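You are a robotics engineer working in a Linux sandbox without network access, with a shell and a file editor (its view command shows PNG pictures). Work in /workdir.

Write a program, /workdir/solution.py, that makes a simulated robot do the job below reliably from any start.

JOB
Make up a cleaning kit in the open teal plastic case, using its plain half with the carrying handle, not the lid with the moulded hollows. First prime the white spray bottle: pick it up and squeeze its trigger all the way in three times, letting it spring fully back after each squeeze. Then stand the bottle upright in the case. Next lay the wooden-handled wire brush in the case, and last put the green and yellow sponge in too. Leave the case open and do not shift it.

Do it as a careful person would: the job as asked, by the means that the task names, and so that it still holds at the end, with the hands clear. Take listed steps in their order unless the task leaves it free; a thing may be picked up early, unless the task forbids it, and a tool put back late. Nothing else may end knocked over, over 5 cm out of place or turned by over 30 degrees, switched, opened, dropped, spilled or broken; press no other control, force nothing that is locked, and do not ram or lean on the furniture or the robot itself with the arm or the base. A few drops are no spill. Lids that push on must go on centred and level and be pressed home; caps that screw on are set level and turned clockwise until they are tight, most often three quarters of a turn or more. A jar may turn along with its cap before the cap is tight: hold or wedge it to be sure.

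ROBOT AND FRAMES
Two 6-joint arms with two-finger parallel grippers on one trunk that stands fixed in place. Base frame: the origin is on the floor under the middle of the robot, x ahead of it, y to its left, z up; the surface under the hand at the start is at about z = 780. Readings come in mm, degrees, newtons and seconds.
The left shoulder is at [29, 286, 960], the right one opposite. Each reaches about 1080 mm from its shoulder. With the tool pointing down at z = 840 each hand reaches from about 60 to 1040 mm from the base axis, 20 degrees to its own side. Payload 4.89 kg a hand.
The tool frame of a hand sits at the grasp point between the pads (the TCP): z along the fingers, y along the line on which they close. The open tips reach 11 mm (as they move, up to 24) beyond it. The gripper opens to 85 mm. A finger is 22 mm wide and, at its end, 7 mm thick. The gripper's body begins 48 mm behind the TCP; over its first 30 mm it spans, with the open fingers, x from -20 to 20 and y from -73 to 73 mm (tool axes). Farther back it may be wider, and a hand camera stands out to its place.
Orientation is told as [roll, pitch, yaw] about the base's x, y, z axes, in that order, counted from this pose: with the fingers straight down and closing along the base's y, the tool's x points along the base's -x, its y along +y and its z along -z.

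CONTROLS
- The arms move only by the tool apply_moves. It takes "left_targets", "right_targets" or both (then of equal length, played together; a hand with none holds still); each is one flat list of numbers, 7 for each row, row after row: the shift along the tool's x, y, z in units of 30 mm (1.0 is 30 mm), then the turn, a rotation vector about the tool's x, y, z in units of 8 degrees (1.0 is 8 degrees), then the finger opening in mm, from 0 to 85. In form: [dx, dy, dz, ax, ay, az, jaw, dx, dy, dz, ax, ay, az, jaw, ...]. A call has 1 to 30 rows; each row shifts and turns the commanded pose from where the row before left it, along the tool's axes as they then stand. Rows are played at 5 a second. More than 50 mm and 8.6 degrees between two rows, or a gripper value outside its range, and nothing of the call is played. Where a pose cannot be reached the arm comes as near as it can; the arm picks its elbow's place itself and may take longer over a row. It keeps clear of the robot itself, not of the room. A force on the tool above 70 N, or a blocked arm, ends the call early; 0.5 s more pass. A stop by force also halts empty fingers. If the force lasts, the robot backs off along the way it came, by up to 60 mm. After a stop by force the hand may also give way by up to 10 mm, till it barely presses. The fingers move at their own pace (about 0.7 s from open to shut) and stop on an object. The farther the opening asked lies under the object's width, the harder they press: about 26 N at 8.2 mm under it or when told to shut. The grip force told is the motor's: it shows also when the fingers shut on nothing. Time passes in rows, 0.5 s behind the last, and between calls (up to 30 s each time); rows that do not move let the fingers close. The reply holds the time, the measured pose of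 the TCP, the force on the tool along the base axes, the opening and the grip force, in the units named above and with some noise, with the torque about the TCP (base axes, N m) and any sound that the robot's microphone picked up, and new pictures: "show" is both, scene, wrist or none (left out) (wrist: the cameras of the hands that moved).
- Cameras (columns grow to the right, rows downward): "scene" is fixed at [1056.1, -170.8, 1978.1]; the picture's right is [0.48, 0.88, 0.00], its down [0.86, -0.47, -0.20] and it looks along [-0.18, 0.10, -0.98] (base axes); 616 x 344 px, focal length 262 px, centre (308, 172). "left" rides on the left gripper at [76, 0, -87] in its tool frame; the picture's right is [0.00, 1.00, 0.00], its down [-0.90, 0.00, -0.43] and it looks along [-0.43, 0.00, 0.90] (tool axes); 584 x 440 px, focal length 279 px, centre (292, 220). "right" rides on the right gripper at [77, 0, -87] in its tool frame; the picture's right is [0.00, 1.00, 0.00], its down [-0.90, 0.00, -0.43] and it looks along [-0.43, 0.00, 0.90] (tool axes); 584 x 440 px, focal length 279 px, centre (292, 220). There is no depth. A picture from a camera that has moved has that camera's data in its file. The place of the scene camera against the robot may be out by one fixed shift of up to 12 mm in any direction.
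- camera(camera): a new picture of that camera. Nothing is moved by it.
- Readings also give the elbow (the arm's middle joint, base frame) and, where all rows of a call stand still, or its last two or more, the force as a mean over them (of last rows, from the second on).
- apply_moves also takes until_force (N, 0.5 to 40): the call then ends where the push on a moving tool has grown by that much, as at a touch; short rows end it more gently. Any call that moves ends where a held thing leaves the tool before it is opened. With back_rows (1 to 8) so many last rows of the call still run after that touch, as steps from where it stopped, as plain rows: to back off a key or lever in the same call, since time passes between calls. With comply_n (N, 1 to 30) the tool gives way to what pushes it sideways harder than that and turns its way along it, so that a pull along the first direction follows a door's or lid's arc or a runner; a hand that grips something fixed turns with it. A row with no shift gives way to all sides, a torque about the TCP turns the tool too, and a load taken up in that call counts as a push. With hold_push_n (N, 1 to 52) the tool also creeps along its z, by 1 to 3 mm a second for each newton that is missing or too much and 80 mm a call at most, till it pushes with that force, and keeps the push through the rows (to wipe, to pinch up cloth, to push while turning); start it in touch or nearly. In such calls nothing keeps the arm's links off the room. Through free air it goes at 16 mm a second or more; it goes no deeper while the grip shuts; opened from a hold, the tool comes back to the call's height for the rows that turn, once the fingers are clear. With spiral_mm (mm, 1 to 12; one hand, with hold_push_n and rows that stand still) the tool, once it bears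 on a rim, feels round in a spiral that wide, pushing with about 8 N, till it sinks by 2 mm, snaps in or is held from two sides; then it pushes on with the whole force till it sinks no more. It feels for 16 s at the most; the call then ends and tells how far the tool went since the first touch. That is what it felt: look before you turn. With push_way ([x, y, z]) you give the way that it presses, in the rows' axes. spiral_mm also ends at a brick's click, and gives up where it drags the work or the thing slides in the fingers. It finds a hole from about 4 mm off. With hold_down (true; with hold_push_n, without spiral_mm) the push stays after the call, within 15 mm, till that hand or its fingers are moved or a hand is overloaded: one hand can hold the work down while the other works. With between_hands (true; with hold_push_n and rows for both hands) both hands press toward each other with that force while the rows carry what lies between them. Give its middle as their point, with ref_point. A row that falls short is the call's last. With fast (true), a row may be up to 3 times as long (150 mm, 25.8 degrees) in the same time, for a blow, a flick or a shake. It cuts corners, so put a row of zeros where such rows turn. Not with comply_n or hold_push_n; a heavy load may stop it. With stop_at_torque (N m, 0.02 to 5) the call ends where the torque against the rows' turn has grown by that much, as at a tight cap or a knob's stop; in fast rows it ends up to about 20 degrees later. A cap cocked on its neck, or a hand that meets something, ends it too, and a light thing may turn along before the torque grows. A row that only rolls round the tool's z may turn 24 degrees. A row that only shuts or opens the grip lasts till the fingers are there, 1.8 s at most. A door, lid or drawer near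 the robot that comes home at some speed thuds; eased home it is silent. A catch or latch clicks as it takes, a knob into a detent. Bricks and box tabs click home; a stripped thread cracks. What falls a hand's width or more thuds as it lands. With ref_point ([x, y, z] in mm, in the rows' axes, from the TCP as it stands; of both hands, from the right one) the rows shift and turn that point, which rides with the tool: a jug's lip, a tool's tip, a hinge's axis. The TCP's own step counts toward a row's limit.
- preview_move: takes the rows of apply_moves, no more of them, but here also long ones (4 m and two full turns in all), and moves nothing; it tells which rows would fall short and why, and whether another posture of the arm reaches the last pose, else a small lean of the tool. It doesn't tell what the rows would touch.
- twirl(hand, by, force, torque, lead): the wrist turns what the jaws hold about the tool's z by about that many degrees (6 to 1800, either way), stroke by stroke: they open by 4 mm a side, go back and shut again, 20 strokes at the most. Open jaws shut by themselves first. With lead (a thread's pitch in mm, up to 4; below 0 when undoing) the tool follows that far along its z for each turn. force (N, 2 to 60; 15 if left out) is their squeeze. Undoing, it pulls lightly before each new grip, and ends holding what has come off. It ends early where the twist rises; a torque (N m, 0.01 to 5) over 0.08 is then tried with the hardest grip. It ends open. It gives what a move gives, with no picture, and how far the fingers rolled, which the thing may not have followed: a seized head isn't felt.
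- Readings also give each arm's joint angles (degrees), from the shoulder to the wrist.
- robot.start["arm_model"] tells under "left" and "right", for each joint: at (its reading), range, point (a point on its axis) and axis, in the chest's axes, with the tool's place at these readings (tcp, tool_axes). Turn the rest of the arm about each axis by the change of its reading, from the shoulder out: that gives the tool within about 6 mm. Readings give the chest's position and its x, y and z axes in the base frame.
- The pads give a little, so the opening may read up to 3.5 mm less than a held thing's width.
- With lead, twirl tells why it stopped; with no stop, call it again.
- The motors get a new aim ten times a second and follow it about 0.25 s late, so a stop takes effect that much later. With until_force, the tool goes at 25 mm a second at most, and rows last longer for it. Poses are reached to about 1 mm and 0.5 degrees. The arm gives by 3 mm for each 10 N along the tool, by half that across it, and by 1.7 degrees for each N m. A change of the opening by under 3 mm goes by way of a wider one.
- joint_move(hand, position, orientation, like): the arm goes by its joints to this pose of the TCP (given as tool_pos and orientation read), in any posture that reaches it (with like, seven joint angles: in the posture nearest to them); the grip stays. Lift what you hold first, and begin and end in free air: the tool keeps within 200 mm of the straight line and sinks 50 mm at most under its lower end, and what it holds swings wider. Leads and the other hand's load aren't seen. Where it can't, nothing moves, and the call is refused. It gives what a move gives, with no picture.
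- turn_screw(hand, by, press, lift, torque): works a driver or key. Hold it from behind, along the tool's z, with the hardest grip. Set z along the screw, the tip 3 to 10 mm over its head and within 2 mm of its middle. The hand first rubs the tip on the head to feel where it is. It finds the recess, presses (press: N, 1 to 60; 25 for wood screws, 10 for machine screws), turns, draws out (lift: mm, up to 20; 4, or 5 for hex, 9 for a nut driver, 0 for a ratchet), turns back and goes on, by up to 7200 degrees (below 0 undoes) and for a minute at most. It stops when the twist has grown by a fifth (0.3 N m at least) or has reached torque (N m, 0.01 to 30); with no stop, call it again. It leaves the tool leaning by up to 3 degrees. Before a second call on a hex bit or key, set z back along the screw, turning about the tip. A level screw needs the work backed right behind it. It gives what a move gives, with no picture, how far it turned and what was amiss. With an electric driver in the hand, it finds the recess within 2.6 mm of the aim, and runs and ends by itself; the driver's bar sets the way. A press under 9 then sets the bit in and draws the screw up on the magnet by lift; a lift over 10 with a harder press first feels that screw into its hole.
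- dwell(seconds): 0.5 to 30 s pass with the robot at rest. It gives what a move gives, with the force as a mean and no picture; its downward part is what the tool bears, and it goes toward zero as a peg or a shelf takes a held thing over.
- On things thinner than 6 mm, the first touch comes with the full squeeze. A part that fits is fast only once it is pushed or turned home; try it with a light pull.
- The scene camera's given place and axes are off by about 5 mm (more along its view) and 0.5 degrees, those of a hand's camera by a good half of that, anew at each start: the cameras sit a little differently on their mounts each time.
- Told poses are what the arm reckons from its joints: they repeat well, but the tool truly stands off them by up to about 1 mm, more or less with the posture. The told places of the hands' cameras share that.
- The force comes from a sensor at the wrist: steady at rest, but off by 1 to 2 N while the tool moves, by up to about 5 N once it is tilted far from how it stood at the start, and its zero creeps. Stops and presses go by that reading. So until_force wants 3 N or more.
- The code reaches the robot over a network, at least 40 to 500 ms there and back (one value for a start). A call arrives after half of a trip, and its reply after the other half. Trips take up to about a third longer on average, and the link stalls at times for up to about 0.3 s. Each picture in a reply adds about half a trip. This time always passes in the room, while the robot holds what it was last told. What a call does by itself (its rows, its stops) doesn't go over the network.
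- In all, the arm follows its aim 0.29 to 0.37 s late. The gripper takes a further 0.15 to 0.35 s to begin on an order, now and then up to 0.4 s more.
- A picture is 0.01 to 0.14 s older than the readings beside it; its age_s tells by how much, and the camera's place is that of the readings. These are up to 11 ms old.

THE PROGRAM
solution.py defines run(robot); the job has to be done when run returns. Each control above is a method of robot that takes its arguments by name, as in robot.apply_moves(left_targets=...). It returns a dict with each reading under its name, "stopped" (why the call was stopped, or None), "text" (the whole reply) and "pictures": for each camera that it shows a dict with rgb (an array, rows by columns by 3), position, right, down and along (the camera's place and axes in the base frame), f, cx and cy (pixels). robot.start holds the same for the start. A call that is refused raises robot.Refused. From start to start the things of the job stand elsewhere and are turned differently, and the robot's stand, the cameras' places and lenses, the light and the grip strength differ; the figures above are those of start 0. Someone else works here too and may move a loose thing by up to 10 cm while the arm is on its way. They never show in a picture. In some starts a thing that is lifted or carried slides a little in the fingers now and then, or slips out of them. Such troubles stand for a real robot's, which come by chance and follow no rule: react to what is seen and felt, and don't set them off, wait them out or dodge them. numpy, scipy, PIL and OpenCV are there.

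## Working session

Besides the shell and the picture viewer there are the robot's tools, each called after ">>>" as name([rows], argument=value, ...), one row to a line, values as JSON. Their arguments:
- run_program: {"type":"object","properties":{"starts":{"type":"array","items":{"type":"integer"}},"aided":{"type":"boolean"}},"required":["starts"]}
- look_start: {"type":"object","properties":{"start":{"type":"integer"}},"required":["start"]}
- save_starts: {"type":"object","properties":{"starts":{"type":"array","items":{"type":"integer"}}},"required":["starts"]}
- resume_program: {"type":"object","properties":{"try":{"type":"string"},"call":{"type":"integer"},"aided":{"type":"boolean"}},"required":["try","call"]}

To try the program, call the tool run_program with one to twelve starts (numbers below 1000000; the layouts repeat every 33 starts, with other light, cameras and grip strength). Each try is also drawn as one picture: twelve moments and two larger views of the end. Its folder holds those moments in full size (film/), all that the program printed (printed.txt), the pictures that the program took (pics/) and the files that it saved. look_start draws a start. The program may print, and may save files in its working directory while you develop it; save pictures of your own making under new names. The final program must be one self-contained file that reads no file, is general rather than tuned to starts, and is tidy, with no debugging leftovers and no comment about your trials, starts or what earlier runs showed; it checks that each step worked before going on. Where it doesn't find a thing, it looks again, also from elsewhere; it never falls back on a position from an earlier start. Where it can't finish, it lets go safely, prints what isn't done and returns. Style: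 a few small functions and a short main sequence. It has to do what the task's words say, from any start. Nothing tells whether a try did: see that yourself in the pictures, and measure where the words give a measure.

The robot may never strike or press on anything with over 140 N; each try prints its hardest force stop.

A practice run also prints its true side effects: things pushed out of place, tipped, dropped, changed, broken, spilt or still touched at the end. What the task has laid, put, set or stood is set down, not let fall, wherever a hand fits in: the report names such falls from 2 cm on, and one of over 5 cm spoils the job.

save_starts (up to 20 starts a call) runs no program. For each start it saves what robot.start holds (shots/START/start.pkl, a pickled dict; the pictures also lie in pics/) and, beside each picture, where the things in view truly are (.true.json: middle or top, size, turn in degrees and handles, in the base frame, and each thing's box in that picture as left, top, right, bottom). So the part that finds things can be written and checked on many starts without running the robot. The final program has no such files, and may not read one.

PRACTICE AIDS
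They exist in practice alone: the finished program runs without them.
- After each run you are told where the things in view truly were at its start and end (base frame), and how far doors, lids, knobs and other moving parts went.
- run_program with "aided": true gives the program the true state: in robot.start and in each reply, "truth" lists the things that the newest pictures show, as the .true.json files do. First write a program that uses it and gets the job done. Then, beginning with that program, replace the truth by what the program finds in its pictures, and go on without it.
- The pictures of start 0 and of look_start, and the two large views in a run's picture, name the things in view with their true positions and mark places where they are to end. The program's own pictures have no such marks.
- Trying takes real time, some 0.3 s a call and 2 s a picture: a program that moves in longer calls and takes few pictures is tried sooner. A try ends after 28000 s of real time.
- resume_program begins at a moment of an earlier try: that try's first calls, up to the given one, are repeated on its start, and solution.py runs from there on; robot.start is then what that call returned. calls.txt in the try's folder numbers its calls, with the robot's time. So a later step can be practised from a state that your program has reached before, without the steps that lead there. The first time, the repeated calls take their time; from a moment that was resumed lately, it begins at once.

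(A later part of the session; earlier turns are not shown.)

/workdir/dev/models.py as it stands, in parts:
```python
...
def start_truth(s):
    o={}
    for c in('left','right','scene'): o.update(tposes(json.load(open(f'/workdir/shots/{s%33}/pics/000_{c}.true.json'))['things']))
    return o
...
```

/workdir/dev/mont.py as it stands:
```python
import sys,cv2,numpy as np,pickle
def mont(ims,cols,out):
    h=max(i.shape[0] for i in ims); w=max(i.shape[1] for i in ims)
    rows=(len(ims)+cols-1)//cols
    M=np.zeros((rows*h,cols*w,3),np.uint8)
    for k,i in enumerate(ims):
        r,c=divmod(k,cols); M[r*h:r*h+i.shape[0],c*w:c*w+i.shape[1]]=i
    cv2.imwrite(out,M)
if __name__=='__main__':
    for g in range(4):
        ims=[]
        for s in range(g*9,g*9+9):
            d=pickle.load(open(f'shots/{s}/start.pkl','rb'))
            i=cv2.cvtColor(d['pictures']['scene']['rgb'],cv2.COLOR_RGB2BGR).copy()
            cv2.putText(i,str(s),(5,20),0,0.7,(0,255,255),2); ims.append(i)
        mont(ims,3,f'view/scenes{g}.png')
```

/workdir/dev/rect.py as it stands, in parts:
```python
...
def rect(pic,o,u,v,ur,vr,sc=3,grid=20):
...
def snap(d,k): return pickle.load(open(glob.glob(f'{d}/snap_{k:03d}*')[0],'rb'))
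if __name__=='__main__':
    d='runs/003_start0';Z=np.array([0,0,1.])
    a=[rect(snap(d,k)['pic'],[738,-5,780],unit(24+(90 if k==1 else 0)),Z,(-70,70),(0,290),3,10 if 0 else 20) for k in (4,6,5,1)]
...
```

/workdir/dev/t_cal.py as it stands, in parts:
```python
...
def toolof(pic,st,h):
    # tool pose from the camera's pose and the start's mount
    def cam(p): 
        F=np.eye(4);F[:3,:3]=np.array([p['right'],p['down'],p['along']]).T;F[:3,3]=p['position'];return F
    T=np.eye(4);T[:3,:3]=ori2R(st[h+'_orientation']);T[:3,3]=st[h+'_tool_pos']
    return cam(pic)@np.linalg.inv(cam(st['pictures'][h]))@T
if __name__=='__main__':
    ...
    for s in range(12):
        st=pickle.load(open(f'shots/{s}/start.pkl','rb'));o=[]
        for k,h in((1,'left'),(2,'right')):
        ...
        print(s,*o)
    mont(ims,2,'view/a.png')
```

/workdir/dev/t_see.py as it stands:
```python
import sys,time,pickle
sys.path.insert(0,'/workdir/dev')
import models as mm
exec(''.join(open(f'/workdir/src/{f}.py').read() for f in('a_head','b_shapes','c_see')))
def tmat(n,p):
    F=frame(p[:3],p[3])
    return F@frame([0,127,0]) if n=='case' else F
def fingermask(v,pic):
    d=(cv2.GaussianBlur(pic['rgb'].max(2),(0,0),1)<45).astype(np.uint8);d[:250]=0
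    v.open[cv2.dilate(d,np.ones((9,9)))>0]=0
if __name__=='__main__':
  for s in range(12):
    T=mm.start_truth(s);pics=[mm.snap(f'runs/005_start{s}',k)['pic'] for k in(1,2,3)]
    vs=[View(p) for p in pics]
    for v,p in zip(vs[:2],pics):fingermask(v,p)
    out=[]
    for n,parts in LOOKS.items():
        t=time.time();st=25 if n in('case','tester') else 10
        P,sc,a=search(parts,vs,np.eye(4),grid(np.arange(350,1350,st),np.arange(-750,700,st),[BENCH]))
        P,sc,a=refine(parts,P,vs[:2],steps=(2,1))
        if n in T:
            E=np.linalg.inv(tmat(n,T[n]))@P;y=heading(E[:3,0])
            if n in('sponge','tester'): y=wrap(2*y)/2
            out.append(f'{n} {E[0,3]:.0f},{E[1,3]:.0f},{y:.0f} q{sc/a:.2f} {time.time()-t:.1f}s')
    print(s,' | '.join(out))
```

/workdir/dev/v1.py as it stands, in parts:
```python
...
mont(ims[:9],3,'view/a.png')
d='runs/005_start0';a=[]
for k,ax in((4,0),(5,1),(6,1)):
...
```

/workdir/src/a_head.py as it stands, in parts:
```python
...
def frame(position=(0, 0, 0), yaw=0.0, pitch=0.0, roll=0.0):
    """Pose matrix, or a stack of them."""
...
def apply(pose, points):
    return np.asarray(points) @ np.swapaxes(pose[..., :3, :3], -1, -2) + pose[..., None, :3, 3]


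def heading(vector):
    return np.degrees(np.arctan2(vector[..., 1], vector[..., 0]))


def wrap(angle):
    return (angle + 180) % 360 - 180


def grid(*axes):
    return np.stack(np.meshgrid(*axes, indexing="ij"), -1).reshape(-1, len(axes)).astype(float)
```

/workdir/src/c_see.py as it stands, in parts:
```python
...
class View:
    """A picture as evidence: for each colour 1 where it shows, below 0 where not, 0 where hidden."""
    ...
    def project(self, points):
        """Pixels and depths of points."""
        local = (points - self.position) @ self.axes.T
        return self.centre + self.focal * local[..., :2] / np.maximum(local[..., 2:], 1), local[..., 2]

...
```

```bash
cd /workdir; cat > src/d_plan.py <<'E'
# ---------------------------------------------------------------- reach and clearance

# Boxes (x0, x1, y0, y1, z0, z1) that the arms and what they carry have to keep off.
SOLIDS = {
    "bottle": [(-54, 54, -30, 30, 0, 150), (-44, 58, -18, 18, 150, 271)],
    "brush": [(-135, 135, -16, 16, 0, 40)],
    "sponge": [(-48, 48, -33, 33, 0, 32)],
    "tester": [(-150, 150, -105, 105, 0, 76)],
    "case": [(-180, -155, -250, 0, 0, 72), (155, 180, -250, 0, 0, 72), (-180, 180, -250, -230, 0, 72),
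             (-180, 180, -250, -212, 0, 60), (-60, 60, -298, -250, 0, 62), (130, 180, -122, 0, 0, 58),
             (-180, 180, -22, 20, 0, 73), (-180, 180, 20, 255, 0, 94),
             (-155, -100, 235, 275, 0, 128), (100, 155, 235, 275, 0, 128)],
}
FLOOR = (-155, 155, -212, -22, 8)       # the plain half's floor in the case's frame, and its height
ROOMY = 20.0                            # more room than this counts no better
TIGHT = 4.0                             # less room than this is too little


def tool(hand_pose):
    """Tool frame for (x, y, z, heading, tilt)."""
    hand_pose = np.asarray(hand_pose, float)
    return frame(hand_pose[..., :3], hand_pose[..., 3], -hand_pose[..., 4]) * [-1, 1, -1, 1]


def shifted(pose, up=0, back=0):
    moved = pose.copy()
    moved[..., :3, 3] += np.array([0, 0, up]) - back * pose[..., :3, 2]
    return moved


def shoulder(hand):
    return np.array([60, 420 * SIDE[hand], 960.0])


def arm_plane(hand, pose):
    """The wrist's place, and the heading of the upright plane in which the arm bends."""
    wrist = pose[..., :3, 3] - 242 * pose[..., :3, 2]
    span = wrist - shoulder(hand)
    swing = np.arcsin(134 / np.maximum(np.hypot(span[..., 0], span[..., 1]), 134))
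    return wrist, heading(span) + SIDE[hand] * np.degrees(swing)


def hand_pose_of(hand, pose):
    """(x, y, z, heading, tilt) of a tool frame, with the heading that the wrist can roll to."""
    plane = arm_plane(hand, pose)[1]
    ahead = np.cross(pose[:3, 1], [0, 0, 1])
    tilt = np.degrees(np.arctan2(ahead @ pose[:3, 2], -pose[2, 2]))
    return np.r_[pose[:3, 3], plane + wrap(heading(ahead) - plane), tilt]


def moved_balls(pose, balls):
    centres = apply(pose, balls[:, :3])
    return np.concatenate([centres, np.broadcast_to(balls[:, 3:], centres.shape[:-1] + (1,))], -1)


def hand_balls(jaw):
    """Balls (x, y, z, radius) that cover the camera, the gripper's body and its fingers."""
    half, out = jaw / 2, 13 * (1 - (jaw / 85) ** 2)
    finger = [(x, half + 6, z + out, 8) for x in (-5, 5) for z in (3, -10, -23)]
    finger += [(x, half + 20, out - 45, 12) for x in (-4, 4)] + [(0, half / 2 + 41, -58, 12), (0, 56, -76, 14)]
    body = [(80, 0, -100, 24), (0, 0, -122, 44), (-42, 0, -100, 24), (0, 0, -80, 32), (0, 0, -180, 44)]
    return np.array(body + finger + [(x, -y, z, r) for x, y, z, r in finger], float)


def thing_balls(name):
    return np.array([(x, 0, z, radius) for x0, x1, _, radius, z0, z1 in SOLIDS[name]
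                     for x in np.linspace(x0 + radius, x1 - radius, int((x1 - x0) / 25))
                     for z in np.arange(z0 + 15, z1, 50)])


def arm_balls(hand, pose, jaw):
    """Balls that cover the arm at these tool frames, and its margin to its own limits and the bench."""
    wrist, plane = arm_plane(hand, pose)
    out, left = np.moveaxis(frame(yaw=plane)[..., :3, :2], -1, 0)
    link = np.cross(pose[..., :3, 2], left)
    link /= np.linalg.norm(link, axis=-1, keepdims=True)
    bend = wrist - 100 * link + 134 * SIDE[hand] * left
    span = bend - shoulder(hand)
    stretch = np.linalg.norm(span, axis=-1, keepdims=True)
    along = (stretch ** 2 + 425 ** 2 - 392 ** 2) / (2 * stretch)
    rise = np.sqrt(np.maximum(425 ** 2 - along ** 2, 0))
    elbow = shoulder(hand) + (along * span + rise * np.cross(span, left)) / stretch
    links = [wrist, wrist - 100 * link] + [bend + share * (elbow - bend) for share in (0, .2, .4, .6, .8, 1)]
    links = np.insert(np.stack(links, -2), 3, 62, axis=-1)
    balls = np.concatenate([moved_balls(pose, hand_balls(jaw)), links], -2)
    roll = np.degrees(np.arccos(np.clip(-(pose[..., :3, 0] * link).sum(-1), -1, 1)))
    splay = np.degrees(np.arcsin(np.abs((pose[..., :3, 2] * left).sum(-1))))
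    own_gap = (np.linalg.norm(balls[..., :2, :3] - bend[..., None, :], axis=-1) - balls[..., :2, 3]).min(-1) - 60
    height = np.where(balls[..., 3] > 20, balls[..., 2] - balls[..., 3] - BENCH - 15, ROOMY).min(-1)
    limits = [816 - stretch[..., 0], stretch[..., 0] - 300, 4 * (174 - roll), 4 * (68 - splay), own_gap, height]
    return balls, np.min(limits, 0)


def box_gap(points, low, high):
    beyond = np.maximum(low - points, points - high)
    return np.linalg.norm(np.maximum(beyond, 0), axis=-1) + np.minimum(beyond.max(-1), 0)


def clearance(balls, things):
    """The least gap between each set of balls and the things."""
    gap = np.full(balls.shape[:-1], ROOMY)
    for name, pose in things.items():
        boxes = np.array(SOLIDS[name], float)
        local = (balls[..., :3] - pose[:3, 3]) @ pose[:3, :3]
        margin = balls[..., 3:] + ROOMY
        near = ((local > boxes[:, ::2].min(0) - margin) & (local < boxes[:, 1::2].max(0) + margin)).all(-1)
        gaps = np.min([box_gap(local[near], box[::2], box[1::2]) for box in boxes], 0) - balls[..., 3][near]
        gap[near] = np.minimum(gap[near], gaps)
    return gap.min(-1)


def room(hand, poses, jaw, things):
    """The margin that the arm has to everything at each of these tool frames."""
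    balls, margin = arm_balls(hand, poses, jaw)
    near = margin > 0
    margin[near] = np.minimum(margin[near], clearance(balls[near], things))
    return margin


# ---------------------------------------------------------------- planning

def grasps(height, tilts, ahead=lambda tilt: 0):
    """Tool frames in a thing's frame: closing across it, the camera on either side."""
    return tool([(ahead(tilt), 0, height, turn, tilt * (-1 if turn else 1)) for tilt in tilts for turn in (0, 180)])


GRASPS = {"bottle": grasps(255, range(-70, 71, 10), lambda tilt: max(-3, -tilt / 4)),
          "brush": grasps(33, range(-40, 41, 10), lambda tilt: 20 - tilt / 10),
          "sponge": grasps(28, range(-40, 41, 10), lambda tilt: -tilt / 5)}
WIDTH = {"bottle": 24, "brush": 28, "sponge": 60}
OPENING = {"bottle": (70, 60), "brush": (56, 42), "sponge": (85, 72)}   # to take it, to let it go
SKEWS = {"bottle": (0, -10, 10, -20, 20, -30, 30, -40, 40), "brush": (0,), "sponge": (0,)}
ORDER = ("bottle", "brush", "sponge")


def without(things, name):
    return {other: pose for other, pose in things.items() if other != name}


def taking_room(hand, name, places, holds, things):
    """Margin for taking a thing from each place (rows) with each hold (columns)."""
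    poses, others = places[:, None] @ holds, without(things, name)
    margin = room(hand, poses, OPENING[name][0], others)
    near = margin > 0
    for step in (shifted(poses[near], back=70), shifted(poses[near], up=35)):
        margin[near] = np.minimum(margin[near], room(hand, step, OPENING[name][0], others))
    return margin


def berths(name, holds, things):
    """Places on the case's floor, and the right arm's margin for each with each hold."""
    if name == "brush":
        spots = grid(range(-12, 13, 6), range(-177, -56, 8), [0, -4, 4, -8, 8, 180, 176, 184, 172, 188])
    else:
        spots = grid(range(-110, 111, 20), range(-171, -62, 12), range(0, 360, 15))
    places = things["case"] @ frame(np.insert(spots[:, :2], 2, FLOOR[4], axis=1), spots[:, 2])
    others = without(things, name)
    own = clearance(moved_balls(places, thing_balls(name)), others)
    places, own = places[own > 0], own[own > 0]
    margins = [room("right", shifted(places[:, None] @ holds, up), OPENING[name][1], others) for up in (0, 90)]
    return places, np.minimum(np.min(margins, 0), own[:, None])


def plan_berths(names, holds, things):
    """Places for the first of these things, with margins that allow for those that follow it."""
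    places, margin = berths(names[0], holds, things)
    chance = np.random.default_rng(0)
    chosen = np.argsort(-np.minimum(margin.max(1, initial=-99), 14) + 3 * chance.random(len(margin)))[:300]
    places, margin = places[chosen], margin[chosen]
    stages, outlook = [(names[0], places)], np.full(len(places), ROOMY)
    for name, count in zip(names[1:], (150, 400) if len(names) > 2 else (1500,)):
        spots, fits = berths(name, GRASPS[name], without(things, names[0]))
        chosen = np.argsort(-np.minimum(fits, 14).ravel() + 6 * chance.random(fits.size))[:count]
        spot, hold = np.unravel_index(chosen, fits.shape)
        balls = np.concatenate([arm_balls("right", spots[spot] @ GRASPS[name][hold], OPENING[name][1])[0],
                                moved_balls(spots[spot], thing_balls(name))], 1)
        outlook = np.minimum(outlook[..., None], fits[spot, hold])
        for axis, (earlier, poses) in enumerate(stages):
            gaps = np.array([clearance(balls, {earlier: pose}) for pose in poses])
            outlook = np.minimum(outlook, np.expand_dims(gaps, tuple(k for k in range(len(stages)) if k != axis)))
        stages.append((name, spots[spot]))
    outlook = outlook.max(tuple(range(1, outlook.ndim)), initial=-99)
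    return places, np.minimum(margin, outlook[:, None] + 3)


E
cat > dev/t_plan.py <<'E'
from t_see import *
exec(open('/workdir/src/d_plan.py').read())
def things_of(s):
    T=mm.start_truth(s);th={n:tmat(n,p) for n,p in T.items()}
    th['tester']=frame(T['sponge'][:3]+[200,164,0],45)
    return th
def rel(th,P):
    E=np.linalg.inv(th['case'])@P;return int(E[0,3]),int(E[1,3]),int(round(heading(E[:3,0])))
if __name__=='__main__':
  for s in map(int,sys.argv[1:]) if sys.argv[1:] else range(33):
    th=things_of(s);out=[];t=time.time()
    for k,n in enumerate(ORDER):
        G=GRASPS[n]
        if n=='bottle':G=G[G[:,0,2]>-.01]
        pl,m=plan_berths(ORDER[k:],G,th)
        i,j=np.unravel_index(m.argmax(),m.shape);hp=hand_pose_of('right',pl[i]@G[j])
        direct=np.minimum(m.max(0),taking_room('right',n,th[n][None],G,th)[0]).max()
        anyp=max(taking_room(h,n,th[n]@frame(yaw=np.array(SKEWS[n])),GRASPS[n],th).max() for h in SIDE)
        out.append(f'{n[:2]} {m.max():.0f} {rel(th,pl[i])} az{hp[3]:.0f} t{hp[4]:.0f} dir{direct:.0f} any{anyp:.0f}');th[n]=pl[i]
    print(s,' | '.join(out),f'{time.time()-t:.0f}s',flush=True)
E
timeout 570 python3 dev/t_plan.py
```

```text
0 bo 6 (50, -74, 0) az-16 t40 dir6 any20 | br 12 (-6, -152, 176) az160 t-20 dir6 any20 | sp 9 (-69, -74, -135) az-151 t-20 dir7 any20 7s
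1 bo 6 (50, -75, 0) az-33 t30 dir6 any20 | br 12 (-5, -153, 176) az143 t-20 dir12 any20 | sp 9 (-70, -75, -135) az-168 t-20 dir7 any20 9s
2 bo 10 (-70, -74, 165) az2 t40 dir-40 any20 | br 12 (-6, -153, 4) az-159 t-10 dir-16 any20 | sp 9 (50, -75, -45) az152 t-20 dir9 any20 7s
3 bo 6 (49, -75, 0) az68 t20 dir6 any20 | br 12 (-6, -153, 176) az-116 t-20 dir11 any16 | sp 9 (-70, -75, -135) az-67 t-20 dir8 any20 8s
4 bo 8 (49, -99, -15) az31 t70 dir8 any20 | br 6 (-12, -152, 172) az-142 t-40 dir4 any20 | sp 6 (-70, -74, 105) az151 t-10 dir4 any20 4s
5 bo 5 (-90, -87, 150) az65 t40 dir-23 any20 | br 9 (0, -160, 8) az103 t10 dir9 any20 | sp 9 (30, -75, -45) az-130 t-30 dir9 any20 6s
6 bo 1 (50, -75, 0) az-64 t40 dir1 any20 | br 12 (-5, -153, 176) az-68 t20 dir-17 any20 | sp 9 (-69, -74, -135) az161 t-20 dir8 any20 8s
7 bo 4 (49, -99, 165) az73 t50 dir-79 any20 | br 8 (-12, -161, 172) az80 t-20 dir8 any20 | sp 9 (-70, -74, -135) az133 t-30 dir7 any20 6s
8 bo 12 (-70, -74, 165) az16 t50 dir-109 any20 | br 12 (-5, -153, 4) az-145 t-10 dir12 any20 | sp 9 (50, -75, -45) az-14 t20 dir9 any20 5s
9 bo 9 (-70, -74, -165) az-16 t20 dir-270 any20 | br 12 (-6, -153, 4) az153 t-10 dir12 any20 | sp 9 (50, -74, -45) az104 t-20 dir9 any20 6s
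10 bo 12 (49, -74, 0) az-5 t30 dir12 any20 | br 12 (-6, -152, 176) az-9 t20 dir11 any20 | sp 9 (-70, -75, -135) az-140 t-20 dir7 any20 7s
11 bo 10 (-70, -75, 165) az-64 t40 dir10 any20 | br 12 (-6, -152, 4) az135 t-10 dir12 any20 | sp 9 (50, -75, -45) az86 t-20 dir9 any20 8s
12 bo 5 (-70, -75, 180) az48 t40 dir5 any20 | br 12 (-6, -153, 4) az-128 t-10 dir12 any20 | sp 9 (49, -74, 135) az3 t20 dir9 any20 9s
13 bo 5 (-70, -75, 180) az71 t30 dir5 any20 | br 12 (-6, -153, 4) az-105 t-10 dir12 any20 | sp 9 (49, -74, 135) az26 t20 dir9 any20 9s
14 bo 10 (-70, -75, 180) az-39 t30 dir10 any20 | br 12 (-6, -153, 4) az145 t-10 dir12 any20 | sp 9 (50, -75, 135) az-84 t20 dir9 any20 7s
15 bo 6 (50, -75, 0) az-33 t30 dir-51 any20 | br 10 (-6, -153, 176) az143 t-40 dir10 any20 | sp 7 (-70, -75, -120) az-153 t-30 dir7 any20 8s
16 bo 5 (-70, -74, 180) az-53 t10 dir5 any20 | br 12 (-6, -153, 4) az131 t-20 dir8 any20 | sp 9 (49, -75, 135) az-98 t20 dir9 any20 7s
17 bo 6 (49, -75, 0) az54 t10 dir-183 any20 | br 12 (-6, -152, 176) az-130 t-20 dir12 any20 | sp 9 (-70, -75, -135) az-81 t-20 dir3 any20 7s
18 bo 5 (-70, -75, 180) az58 t40 dir-107 any20 | br 12 (-6, -153, 4) az-118 t-10 dir12 any20 | sp 9 (49, -74, 135) az13 t20 dir9 any20 8s
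19 bo 10 (50, -86, 15) az-3 t70 dir-8 any20 | br 9 (-12, -153, 172) az-26 t20 dir9 any20 | sp 8 (-69, -74, 45) az-153 t-20 dir7 any20 5s
20 bo 8 (-70, -75, 15) az-28 t30 dir-71 any20 | br 10 (-6, -152, -4) az-47 t0 dir4 any20 | sp 7 (70, -86, -105) az-148 t-30 dir7 any20 7s
21 bo 11 (-89, -86, -135) az-3 t40 dir-9 any20 | br 8 (-12, -161, 8) az140 t-20 dir6 any20 | sp 9 (50, -75, -45) az87 t-30 dir9 any20 6s
22 bo 5 (-70, -75, 180) az-49 t10 dir-7 any20 | br 12 (-6, -153, 4) az135 t-10 dir12 any20 | sp 9 (50, -75, 135) az-94 t20 dir9 any20 11s
23 bo 5 (-70, -74, 0) az127 t0 dir-7 any20 | br 12 (-6, -152, 4) az131 t-10 dir12 any20 | sp 9 (50, -74, 135) az-98 t20 dir9 any20 7s
24 bo 5 (-90, -87, 150) az50 t50 dir-2 any20 | br 9 (-12, -161, 8) az88 t10 dir-9 any-9 | sp 9 (29, -75, -45) az-145 t-30 dir9 any20 4s
25 bo 9 (-69, -74, -165) az55 t50 dir-9 any20 | br 12 (-5, -152, 4) az-136 t-10 dir10 any20 | sp 9 (50, -74, -45) az-5 t20 dir9 any20 6s
26 bo 5 (-90, -87, 150) az31 t60 dir5 any20 | br 9 (-12, -161, 8) az69 t10 dir9 any20 | sp 9 (50, -75, 135) az16 t20 dir9 any20 4s
27 bo 9 (-70, -74, -165) az64 t50 dir-68 any20 | br 12 (-6, -153, 4) az-127 t-10 dir6 any6 | sp 9 (49, -74, -45) az4 t20 dir9 any20 6s
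28 bo 12 (-70, -75, 165) az11 t50 dir12 any20 | br 12 (-6, -153, 4) az-150 t-10 dir-3 any20 | sp 9 (50, -75, -45) az-19 t20 dir9 any20 5s
29 bo 11 (-89, -86, -135) az24 t50 dir11 any20 | br 8 (-6, -161, 8) az167 t-20 dir8 any20 | sp 9 (30, -75, 135) az-66 t20 dir9 any20 5s
30 bo 1 (50, -87, 15) az-58 t30 dir-229 any20 | br 9 (-12, -153, 172) az-81 t20 dir9 any20 | sp 8 (-70, -75, 45) az152 t-20 dir7 any20 7s
31 bo 3 (-70, -74, 165) az65 t40 dir3 any20 | br 12 (-6, -152, 4) az-96 t-10 dir12 any20 | sp 9 (49, -75, -45) az-145 t-20 dir9 any20 7s
32 bo 5 (-70, -75, 0) az-49 t30 dir5 any20 | br 12 (-6, -153, 4) az-45 t-10 dir4 any20 | sp 9 (50, -75, 135) az86 t20 dir9 any20 8s
```

```bash
cd /workdir; cat > dev/v4.py <<'E'
from t_cal import *
from rect import rect,unit
import importlib
def cal(pic,tool):
    v=View(pic);g=np.log(cv2.GaussianBlur(pic['rgb'].max(2).astype(np.float32),(0,0),.8)+20)
    xn,xf,zt,h,ho=9.4,-9.4,10.45,42,50;t=np.linspace(0,1,8)[:,None]
    edges=[((xf+3,h,zt),(xn-3,h,zt),(0,-.7,0)),((xn,h+1,zt),(xn,h+5,zt),(0,0,1)),((xf,h,zt-3),(xf,h,-20),(0,-.7,0)),((xn,ho,zt-2),(xn,ho,zt-8),(0,.7,.3))]
    P=np.vstack([np.array(a)*(1-t)+np.array(b)*t for a,b,_ in edges]);N=np.repeat([e[2] for e in edges],8,0)
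    P,N=np.vstack([P,P*[1,-1,1]]),np.vstack([N,N*[1,-1,1]]);S=grid(*[np.arange(-8,8.1,.5)]*3)
    val=lambda Q:map_coordinates(g,np.moveaxis(v.project(apply(tool,Q))[0],-1,0)[::-1],order=1)
    return S[np.clip(val(S[:,None]+P+N)-val(S[:,None]+P-N),-.2,.9).mean(1).argmax()]
def calpic(d,k,s):
    sn=mm.snap(d,k);h=sn['cam'];pic=dict(sn['pic'])
    if h=='scene':return pic
    st=pickle.load(open(f'shots/{s}/start.pkl','rb'));p0=st['pictures'][h]
    S=cal(p0,toolof(p0,st,h));pic['position']=pic['position']-toolof(pic,st,h)[:3,:3]@S;return pic
if __name__=='__main__':
    C=tmat('case',mm.start_truth(0)['case']);a=[]
    for k,z in((12,72),(12,8),(13,8)):
        a.append(rect(calpic('runs/003_start0',k,0),C[:3,3]+[0,0,z],C[:3,0],C[:3,1],(-200,200),(-310,30),1.5))
    C=tmat('case',mm.start_truth(3)['case'])
    a.append(rect(calpic('runs/005_start3',2,3),C[:3,3]+[0,0,72],C[:3,0],C[:3,1],(-200,200),(-310,30),1.5))
    T=tmat('tester',mm.start_truth(0)['tester'])
    a.append(rect(calpic('runs/003_start0',11,0),T[:3,3]+[0,0,70],T[:3,0],T[:3,1],(-200,200),(-170,170),1.5))
    a.append(rect(calpic('runs/005_start0',1,0),T[:3,3]+[0,0,70],T[:3,0],T[:3,1],(-200,200),(-170,170),1.5))
    mont(a,3,'view/a.png');print(T[:3,3])
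E
python3 dev/v4.py
```

```text
[928.19595949 298.72792206 780.        ]
```

View /workdir/view/a.png

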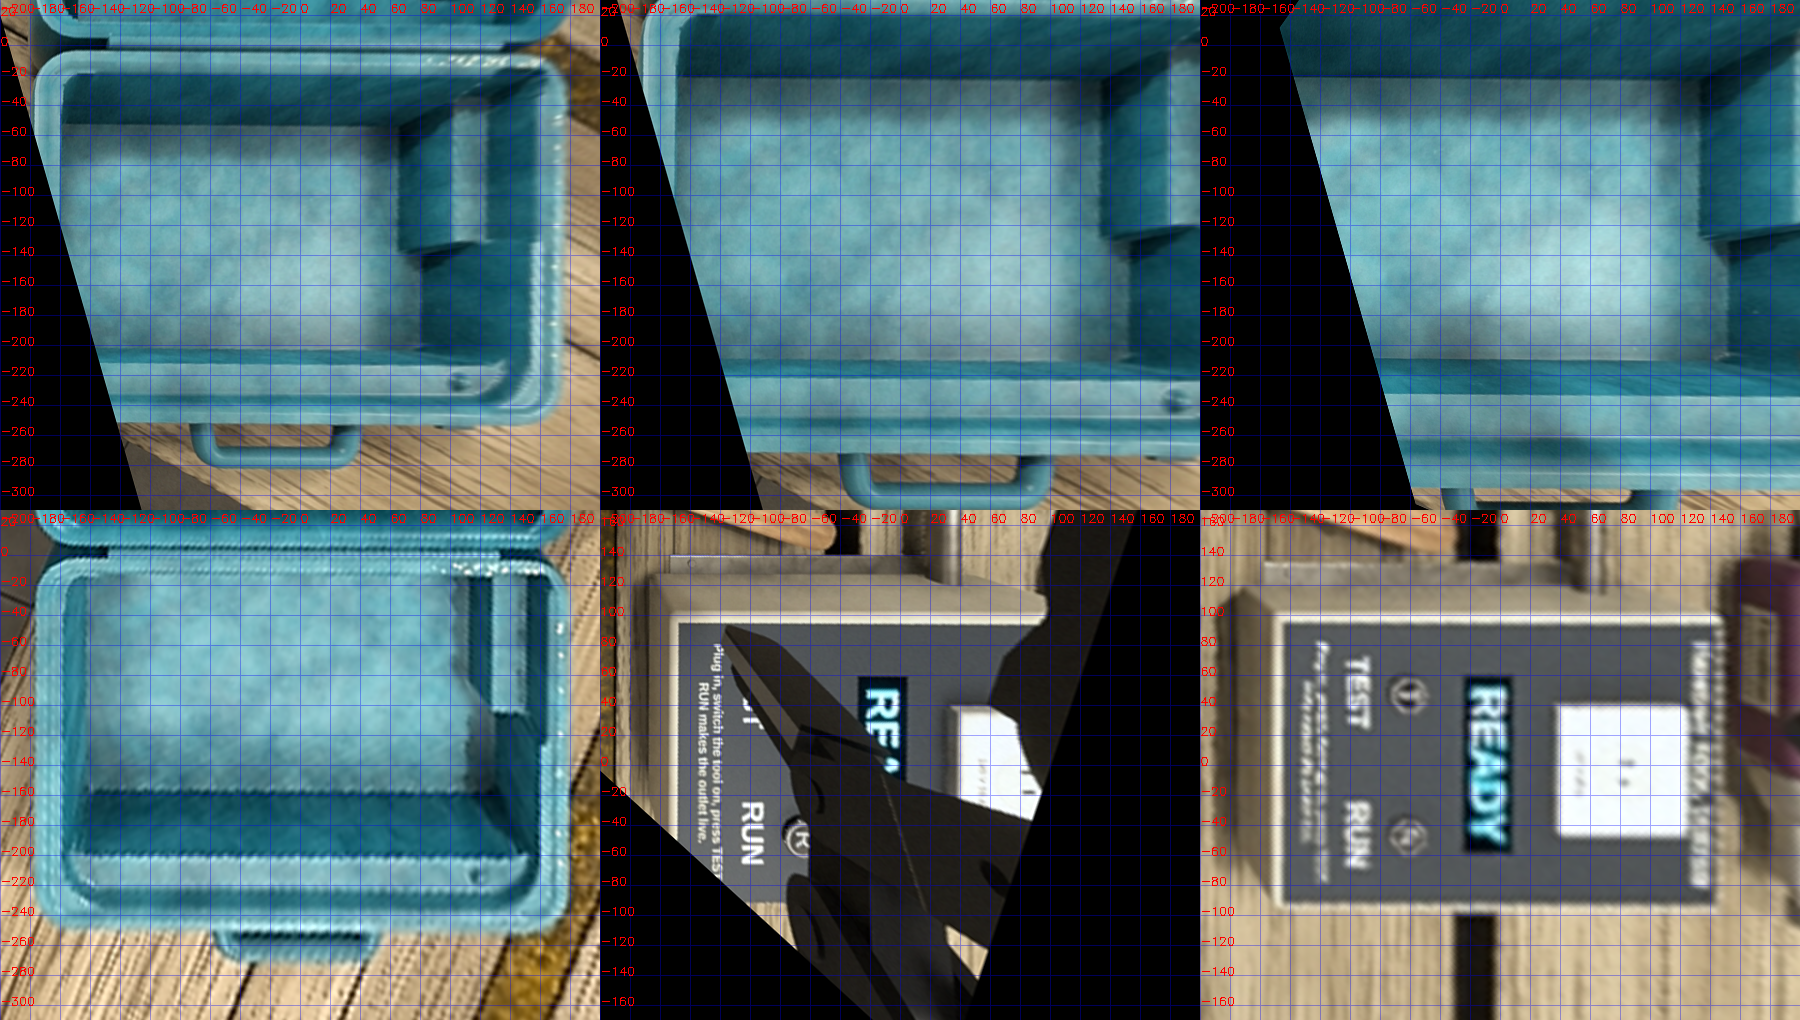

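```bash
cd /workdir; ls; ls src dev runs; cat src/a_head.py src/b_shapes.py src/c_see.py
```

```text
dev
pics
runs
shots
solution.py
src
start0
view
dev:
e1.py
e2.py
e3.py
kin.py
lib0.py
models.py
mont.py
reach.py
rect.py
snaps.py
summ.py
t_cal.py
t_cal2.py
t_plan.py
t_see.py
v1.py
v2.py
v3.py
v4.py

runs:
003_start0
004_start0
005_start0
005_start1
005_start10
005_start11
005_start2
005_start3
005_start4
005_start5
005_start6
005_start7
005_start8
005_start9

src:
a_head.py
b_shapes.py
c_see.py
d_plan.py
"""Prime the spray bottle, then pack bottle, wire brush and sponge into the teal case.

Things are found by fitting coloured shape models to the pictures. The right hand packs the
case; what it cannot take suitably where it stands is first set down at a free spot of the
bench. The left hand squeezes the trigger while the right hand holds the bottle.

Units are mm and degrees. A thing's pose is a 4 x 4 matrix. A hand's pose is (x, y, z, heading,
tilt): the fingers close along a level line and lean from straight down towards the heading.
"""
from itertools import product

import cv2
import numpy as np
from scipy.spatial.transform import Rotation

BENCH = 780.0
SIDE = {"left": 1, "right": -1}


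# ---------------------------------------------------------------- geometry

def frame(position=(0, 0, 0), yaw=0.0, pitch=0.0, roll=0.0):
    """Pose matrix, or a stack of them."""
    position = np.asarray(position, float)
    angles = np.stack(np.broadcast_arrays(roll, pitch, yaw, position[..., 0])[:3], -1)
    pose = np.zeros(angles.shape[:-1] + (4, 4))
    turns = Rotation.from_euler("xyz", angles.reshape(-1, 3), degrees=True).as_matrix()
    pose[..., :3, :3] = turns.reshape(angles.shape + (3,))
    pose[..., :3, 3], pose[..., 3, 3] = position, 1
    return pose


def apply(pose, points):
    return np.asarray(points) @ np.swapaxes(pose[..., :3, :3], -1, -2) + pose[..., None, :3, 3]


def heading(vector):
    return np.degrees(np.arctan2(vector[..., 1], vector[..., 0]))


def wrap(angle):
    return (angle + 180) % 360 - 180


def grid(*axes):
    return np.stack(np.meshgrid(*axes, indexing="ij"), -1).reshape(-1, len(axes)).astype(float)


# ---------------------------------------------------------------- shapes of the things

def block(x0, x1, y0, y1, z0, z1, radius=0):
    """Corners of an upright box with rounded vertical edges."""
    angle = np.radians(np.arange(4)[:, None] * 90 + [0, 30, 60, 90])
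    x = np.c_[[x1 - radius, x0 + radius, x0 + radius, x1 - radius]] + radius * np.cos(angle)
    y = np.c_[[y1 - radius, y1 - radius, y0 + radius, y0 + radius]] + radius * np.sin(angle)
    return np.unique([(u, v, z) for u, v in zip(x.flat, y.flat) for z in (z0, z1)], axis=0)


def rings(*levels):
    """Points of a body made of level ellipses (height, half length, half width)."""
    angle = np.radians(np.arange(0, 360, 22.5))
    return np.array([(a * np.cos(t), b * np.sin(t), z) for z, a, b in levels for t in angle])


def slab(half_width, *outline):
    return np.array([(x, y, z) for x, z in outline for y in (-half_width, half_width)], float)


# What each thing looks like: convex parts (colour, corners); the first part is the easiest to spot.
# The bottle's x is its nozzle, the brush's x its head; the case's origin is under its hinge.
LOOKS = {
    "bottle": [("white", rings((88, 53, 29), (105, 51, 27), (150, 26, 19))),
               ("label", rings((0, 52, 28), (88, 53, 29))),
               ("white", rings((150, 26, 19), (178, 14, 14))),
               ("white", rings((178, 13.5, 13.5), (205, 13.5, 13.5))),
               ("orange", rings((205, 16.5, 16.5), (225, 16.5, 16.5))),
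               ("orange", rings((225, 11, 11), (238, 11, 11))),
               ("orange", slab(6, (32, 246), (41, 246), (47, 219), (38, 219))),
               ("orange", slab(6, (47, 219), (38, 219), (38, 199), (44, 199))),
               ("white", slab(12, (-42, 228), (-35, 261), (-25, 267), (45, 270), (45, 248), (-36, 225))),
               ("orange", block(45, 58, -8, 8, 250, 266))],
    "brush": [("beech", block(-3, 133, -14, 14, 25, 35, 12)),
              ("beech", block(-133, 0, -10, 10, 28, 36, 9)),
              ("dark", block(8, 126, -10, 10, 2, 20))],
    "sponge": [("green", block(-45, 45, -30, 30, 24, 32, 6)),
               ("yellow", block(-45, 45, -30, 30, 0, 24, 6))],
    "case": [("teal", block(-178, 178, -249, -5, 8, 70, 25)),
             ("teal", block(-178, 178, 5, 249, 12, 80, 25)),
             ("teal", block(-58, 58, -295, -281, 45, 60, 6)),
             ("pale teal", block(-100, 100, -165, -65, 40, 40)),
             ("deep teal", block(-100, 100, 65, 165, 50, 50))],
    "tester": [("slate", block(-140, 140, -95, 95, 70, 72))],
}


# ---------------------------------------------------------------- seeing

# Ranges of log(red / green), log(green / blue) and brightness, all relative to the bench's wood.
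COLOURS = {
    "wood": ((-.06, .05), (-.09, .14), (.45, 2)),
    "teal": ((-9, -.25), (-.55, -.12), (.15, 2)),
    "pale teal": ((-.72, -.2), (-.55, -.12), (.15, 2)),
    "deep teal": ((-9, -.72), (-.55, -.12), (.15, 2)),
    "green": ((-1, -.25), (0, .5), (.2, 1.1)),
    "yellow": ((-.2, .2), (.25, 2), (.3, 2)),
    "orange": ((.25, 1), (.05, 2), (.3, 2)),
    "beech": ((.05, .25), (-.1, .35), (.55, 2)),
    "white": ((-.2, .04), (-.35, -.09), (.65, 2)),
    "slate": ((-.25, -.08), (-.36, -.16), (.3, .8)),
    "dark": ((-.2, .2), (-.15, .4), (0, .55)),
}


class View:
    """A picture as evidence: for each colour 1 where it shows, below 0 where not, 0 where hidden."""

    def __init__(self, picture, wood=None):
        self.position = np.array(picture["position"], float)
        self.axes = np.array([picture["right"], picture["down"], picture["along"]])
        self.focal, self.centre = picture["f"], np.array([picture["cx"], picture["cy"]]) - .5
        rgb = cv2.GaussianBlur(picture["rgb"].astype(np.float32), (0, 0), .8) + 3
        tone = np.dstack([np.log(rgb[..., :2] / rgb[..., 1:]), rgb.max(2)])
        woody = cv2.inRange(tone, (.03, .15, 110), (.25, .5, 250)) > 0
        self.wood = np.median(tone[woody], 0) if wood is None else wood
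        tone = (tone - [*self.wood[:2], 0]) / [1, 1, self.wood[2]]
        shows = {name: cv2.inRange(tone, *zip(*ranges)) > 0 for name, ranges in COLOURS.items()}
        shows["label"] = shows["white"] | shows["orange"] | shows["yellow"]
        against = np.where(shows["wood"], -1, -.4)
        self.evidence = {name: np.where(mask, 1, against).astype(np.float32) for name, mask in shows.items()}
        self.open = np.ones(rgb.shape[:2], np.uint8)

    def project(self, points):
        """Pixels and depths of points."""
        local = (points - self.position) @ self.axes.T
        return self.centre + self.focal * local[..., :2] / np.maximum(local[..., 2:], 1), local[..., 2]

    def hide(self, balls):
        """Ignore what lies behind these balls (x, y, z, radius)."""
        for pixel, depth, radius in zip(*self.project(balls[:, :3]), balls[:, 3]):
            if depth > 1.5 * radius:
                cv2.circle(self.open, np.int32(pixel).tolist(), int(self.focal * radius / depth), 0, -1)

    def sample(self, colour, points):
        """The evidence for a colour at these points of the room."""
        pixel, depth = self.project(points)
        last = np.array(self.open.shape[::-1]) - 1
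        inside = (depth > 20) & ((pixel >= 0) & (pixel <= last)).all(-1)
        column, row = np.moveaxis(np.clip(pixel + .5, 0, last).astype(int), -1, 0)
        return self.evidence[colour][row, column] * self.open[row, column] * inside

    def match(self, parts, pose):
        """Draw the parts at this pose; give the summed evidence under them and their visible area."""
        drawn = []
        for colour, corners in parts:
            pixel, depth = self.project(apply(pose, corners))
            if depth.min() > 15:
                drawn.append((np.ptp(corners[:, 2]) == 0, -depth.mean(), colour, pixel))
        if not drawn:
            return 0.0, 0.0
        pixels = np.vstack([part[3] for part in drawn])
        low, high = np.clip([pixels.min(0), pixels.max(0) + 2], 0, self.open.shape[::-1]).astype(int)
        if (high <= low).any():
            return 0.0, 0.0
        window = np.s_[low[1]:high[1], low[0]:high[0]]
        colours = list({part[2] for part in drawn})
        canvas = np.zeros_like(self.open[window])
        for _, _, colour, pixel in sorted(drawn, key=lambda part: part[:2]):
            outline = cv2.convexHull(np.int32(16 * (pixel - low) + .5))
            cv2.fillConvexPoly(canvas, outline, colours.index(colour) + 1, shift=4)
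        canvas *= self.open[window]
        total = sum(self.evidence[colour][window][canvas == k + 1].sum() for k, colour in enumerate(colours))
        return float(total), float(np.count_nonzero(canvas))


ON_BENCH = np.array([[1, 0, 0, 0, 0, 0], [0, 1, 0, 0, 0, 0], [0, 0, 0, 0, 0, 1]])


def refine(parts, pose, views, freedom=ON_BENCH, steps=(8, 4, 2, 1)):
    """Nudge a pose while the pictures agree better. Gives the pose, its evidence and its area.

    Each row of `freedom` is a shift along and a turn about the thing's own axes."""
    def rate(trial):
        return np.sum([view.match(parts, trial) for view in views], 0)

    corners = np.vstack([part[1] for part in parts])
    middle = (corners.min(0) + corners.max(0)) / 2
    degrees_per_mm = 2 * np.degrees(1 / np.ptp(corners, axis=0).max())
    ways = [np.array(mix) @ freedom for mix in product((0, 1, -1), repeat=len(freedom))
            if 0 < np.count_nonzero(mix) <= 2]
    best = rate(pose)
    for step in steps:
        nudges = [frame(middle + step * way[:3], *(step * degrees_per_mm * way[:2:-1])) @ frame(-middle)
                  for way in ways]
        for _ in range(20):
            before = best[0]
            for nudge in nudges:
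                rating = rate(pose @ nudge)
                if rating[0] > best[0]:
                    pose, best = pose @ nudge, rating
            if best[0] == before:
                break
    return pose, *best


def search(parts, views, rest, spots):
    """The best fit of a thing lying as `rest` says, at any of these spots and turned any way."""
    probes = [(colour, apply(rest, .3 * corners.mean(0) + .7 * corners[::1 + len(corners) // 7]))
              for colour, corners in parts]
    middle = probes[0][1].mean(0)
    shown = np.max([view.sample(parts[0][0], spots + [0, 0, middle[2]]) for view in views], 0) > 0
    poses = frame(spots[shown][:, None], np.arange(0, 360, 10)).reshape(-1, 4, 4) @ frame(-middle * [1, 1, 0])
    votes = sum(view.sample(colour, apply(poses, points)).sum(-1) for view in views for colour, points in probes)
    fits = [(None, -np.inf, 0)]
    for _ in range(3 if len(poses) else 0):
        seed = poses[votes.argmax()]
        fits += [refine(parts, seed @ frame(yaw=turn) @ rest, views, steps=(12, 6, 3)) for turn in (0, 180)]
        votes[np.linalg.norm(poses[:, :3] - seed[:3], axis=1) @ [60, 0, 0, 1] < 50] = -np.inf
    return max(fits, key=lambda fit: fit[1])
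```

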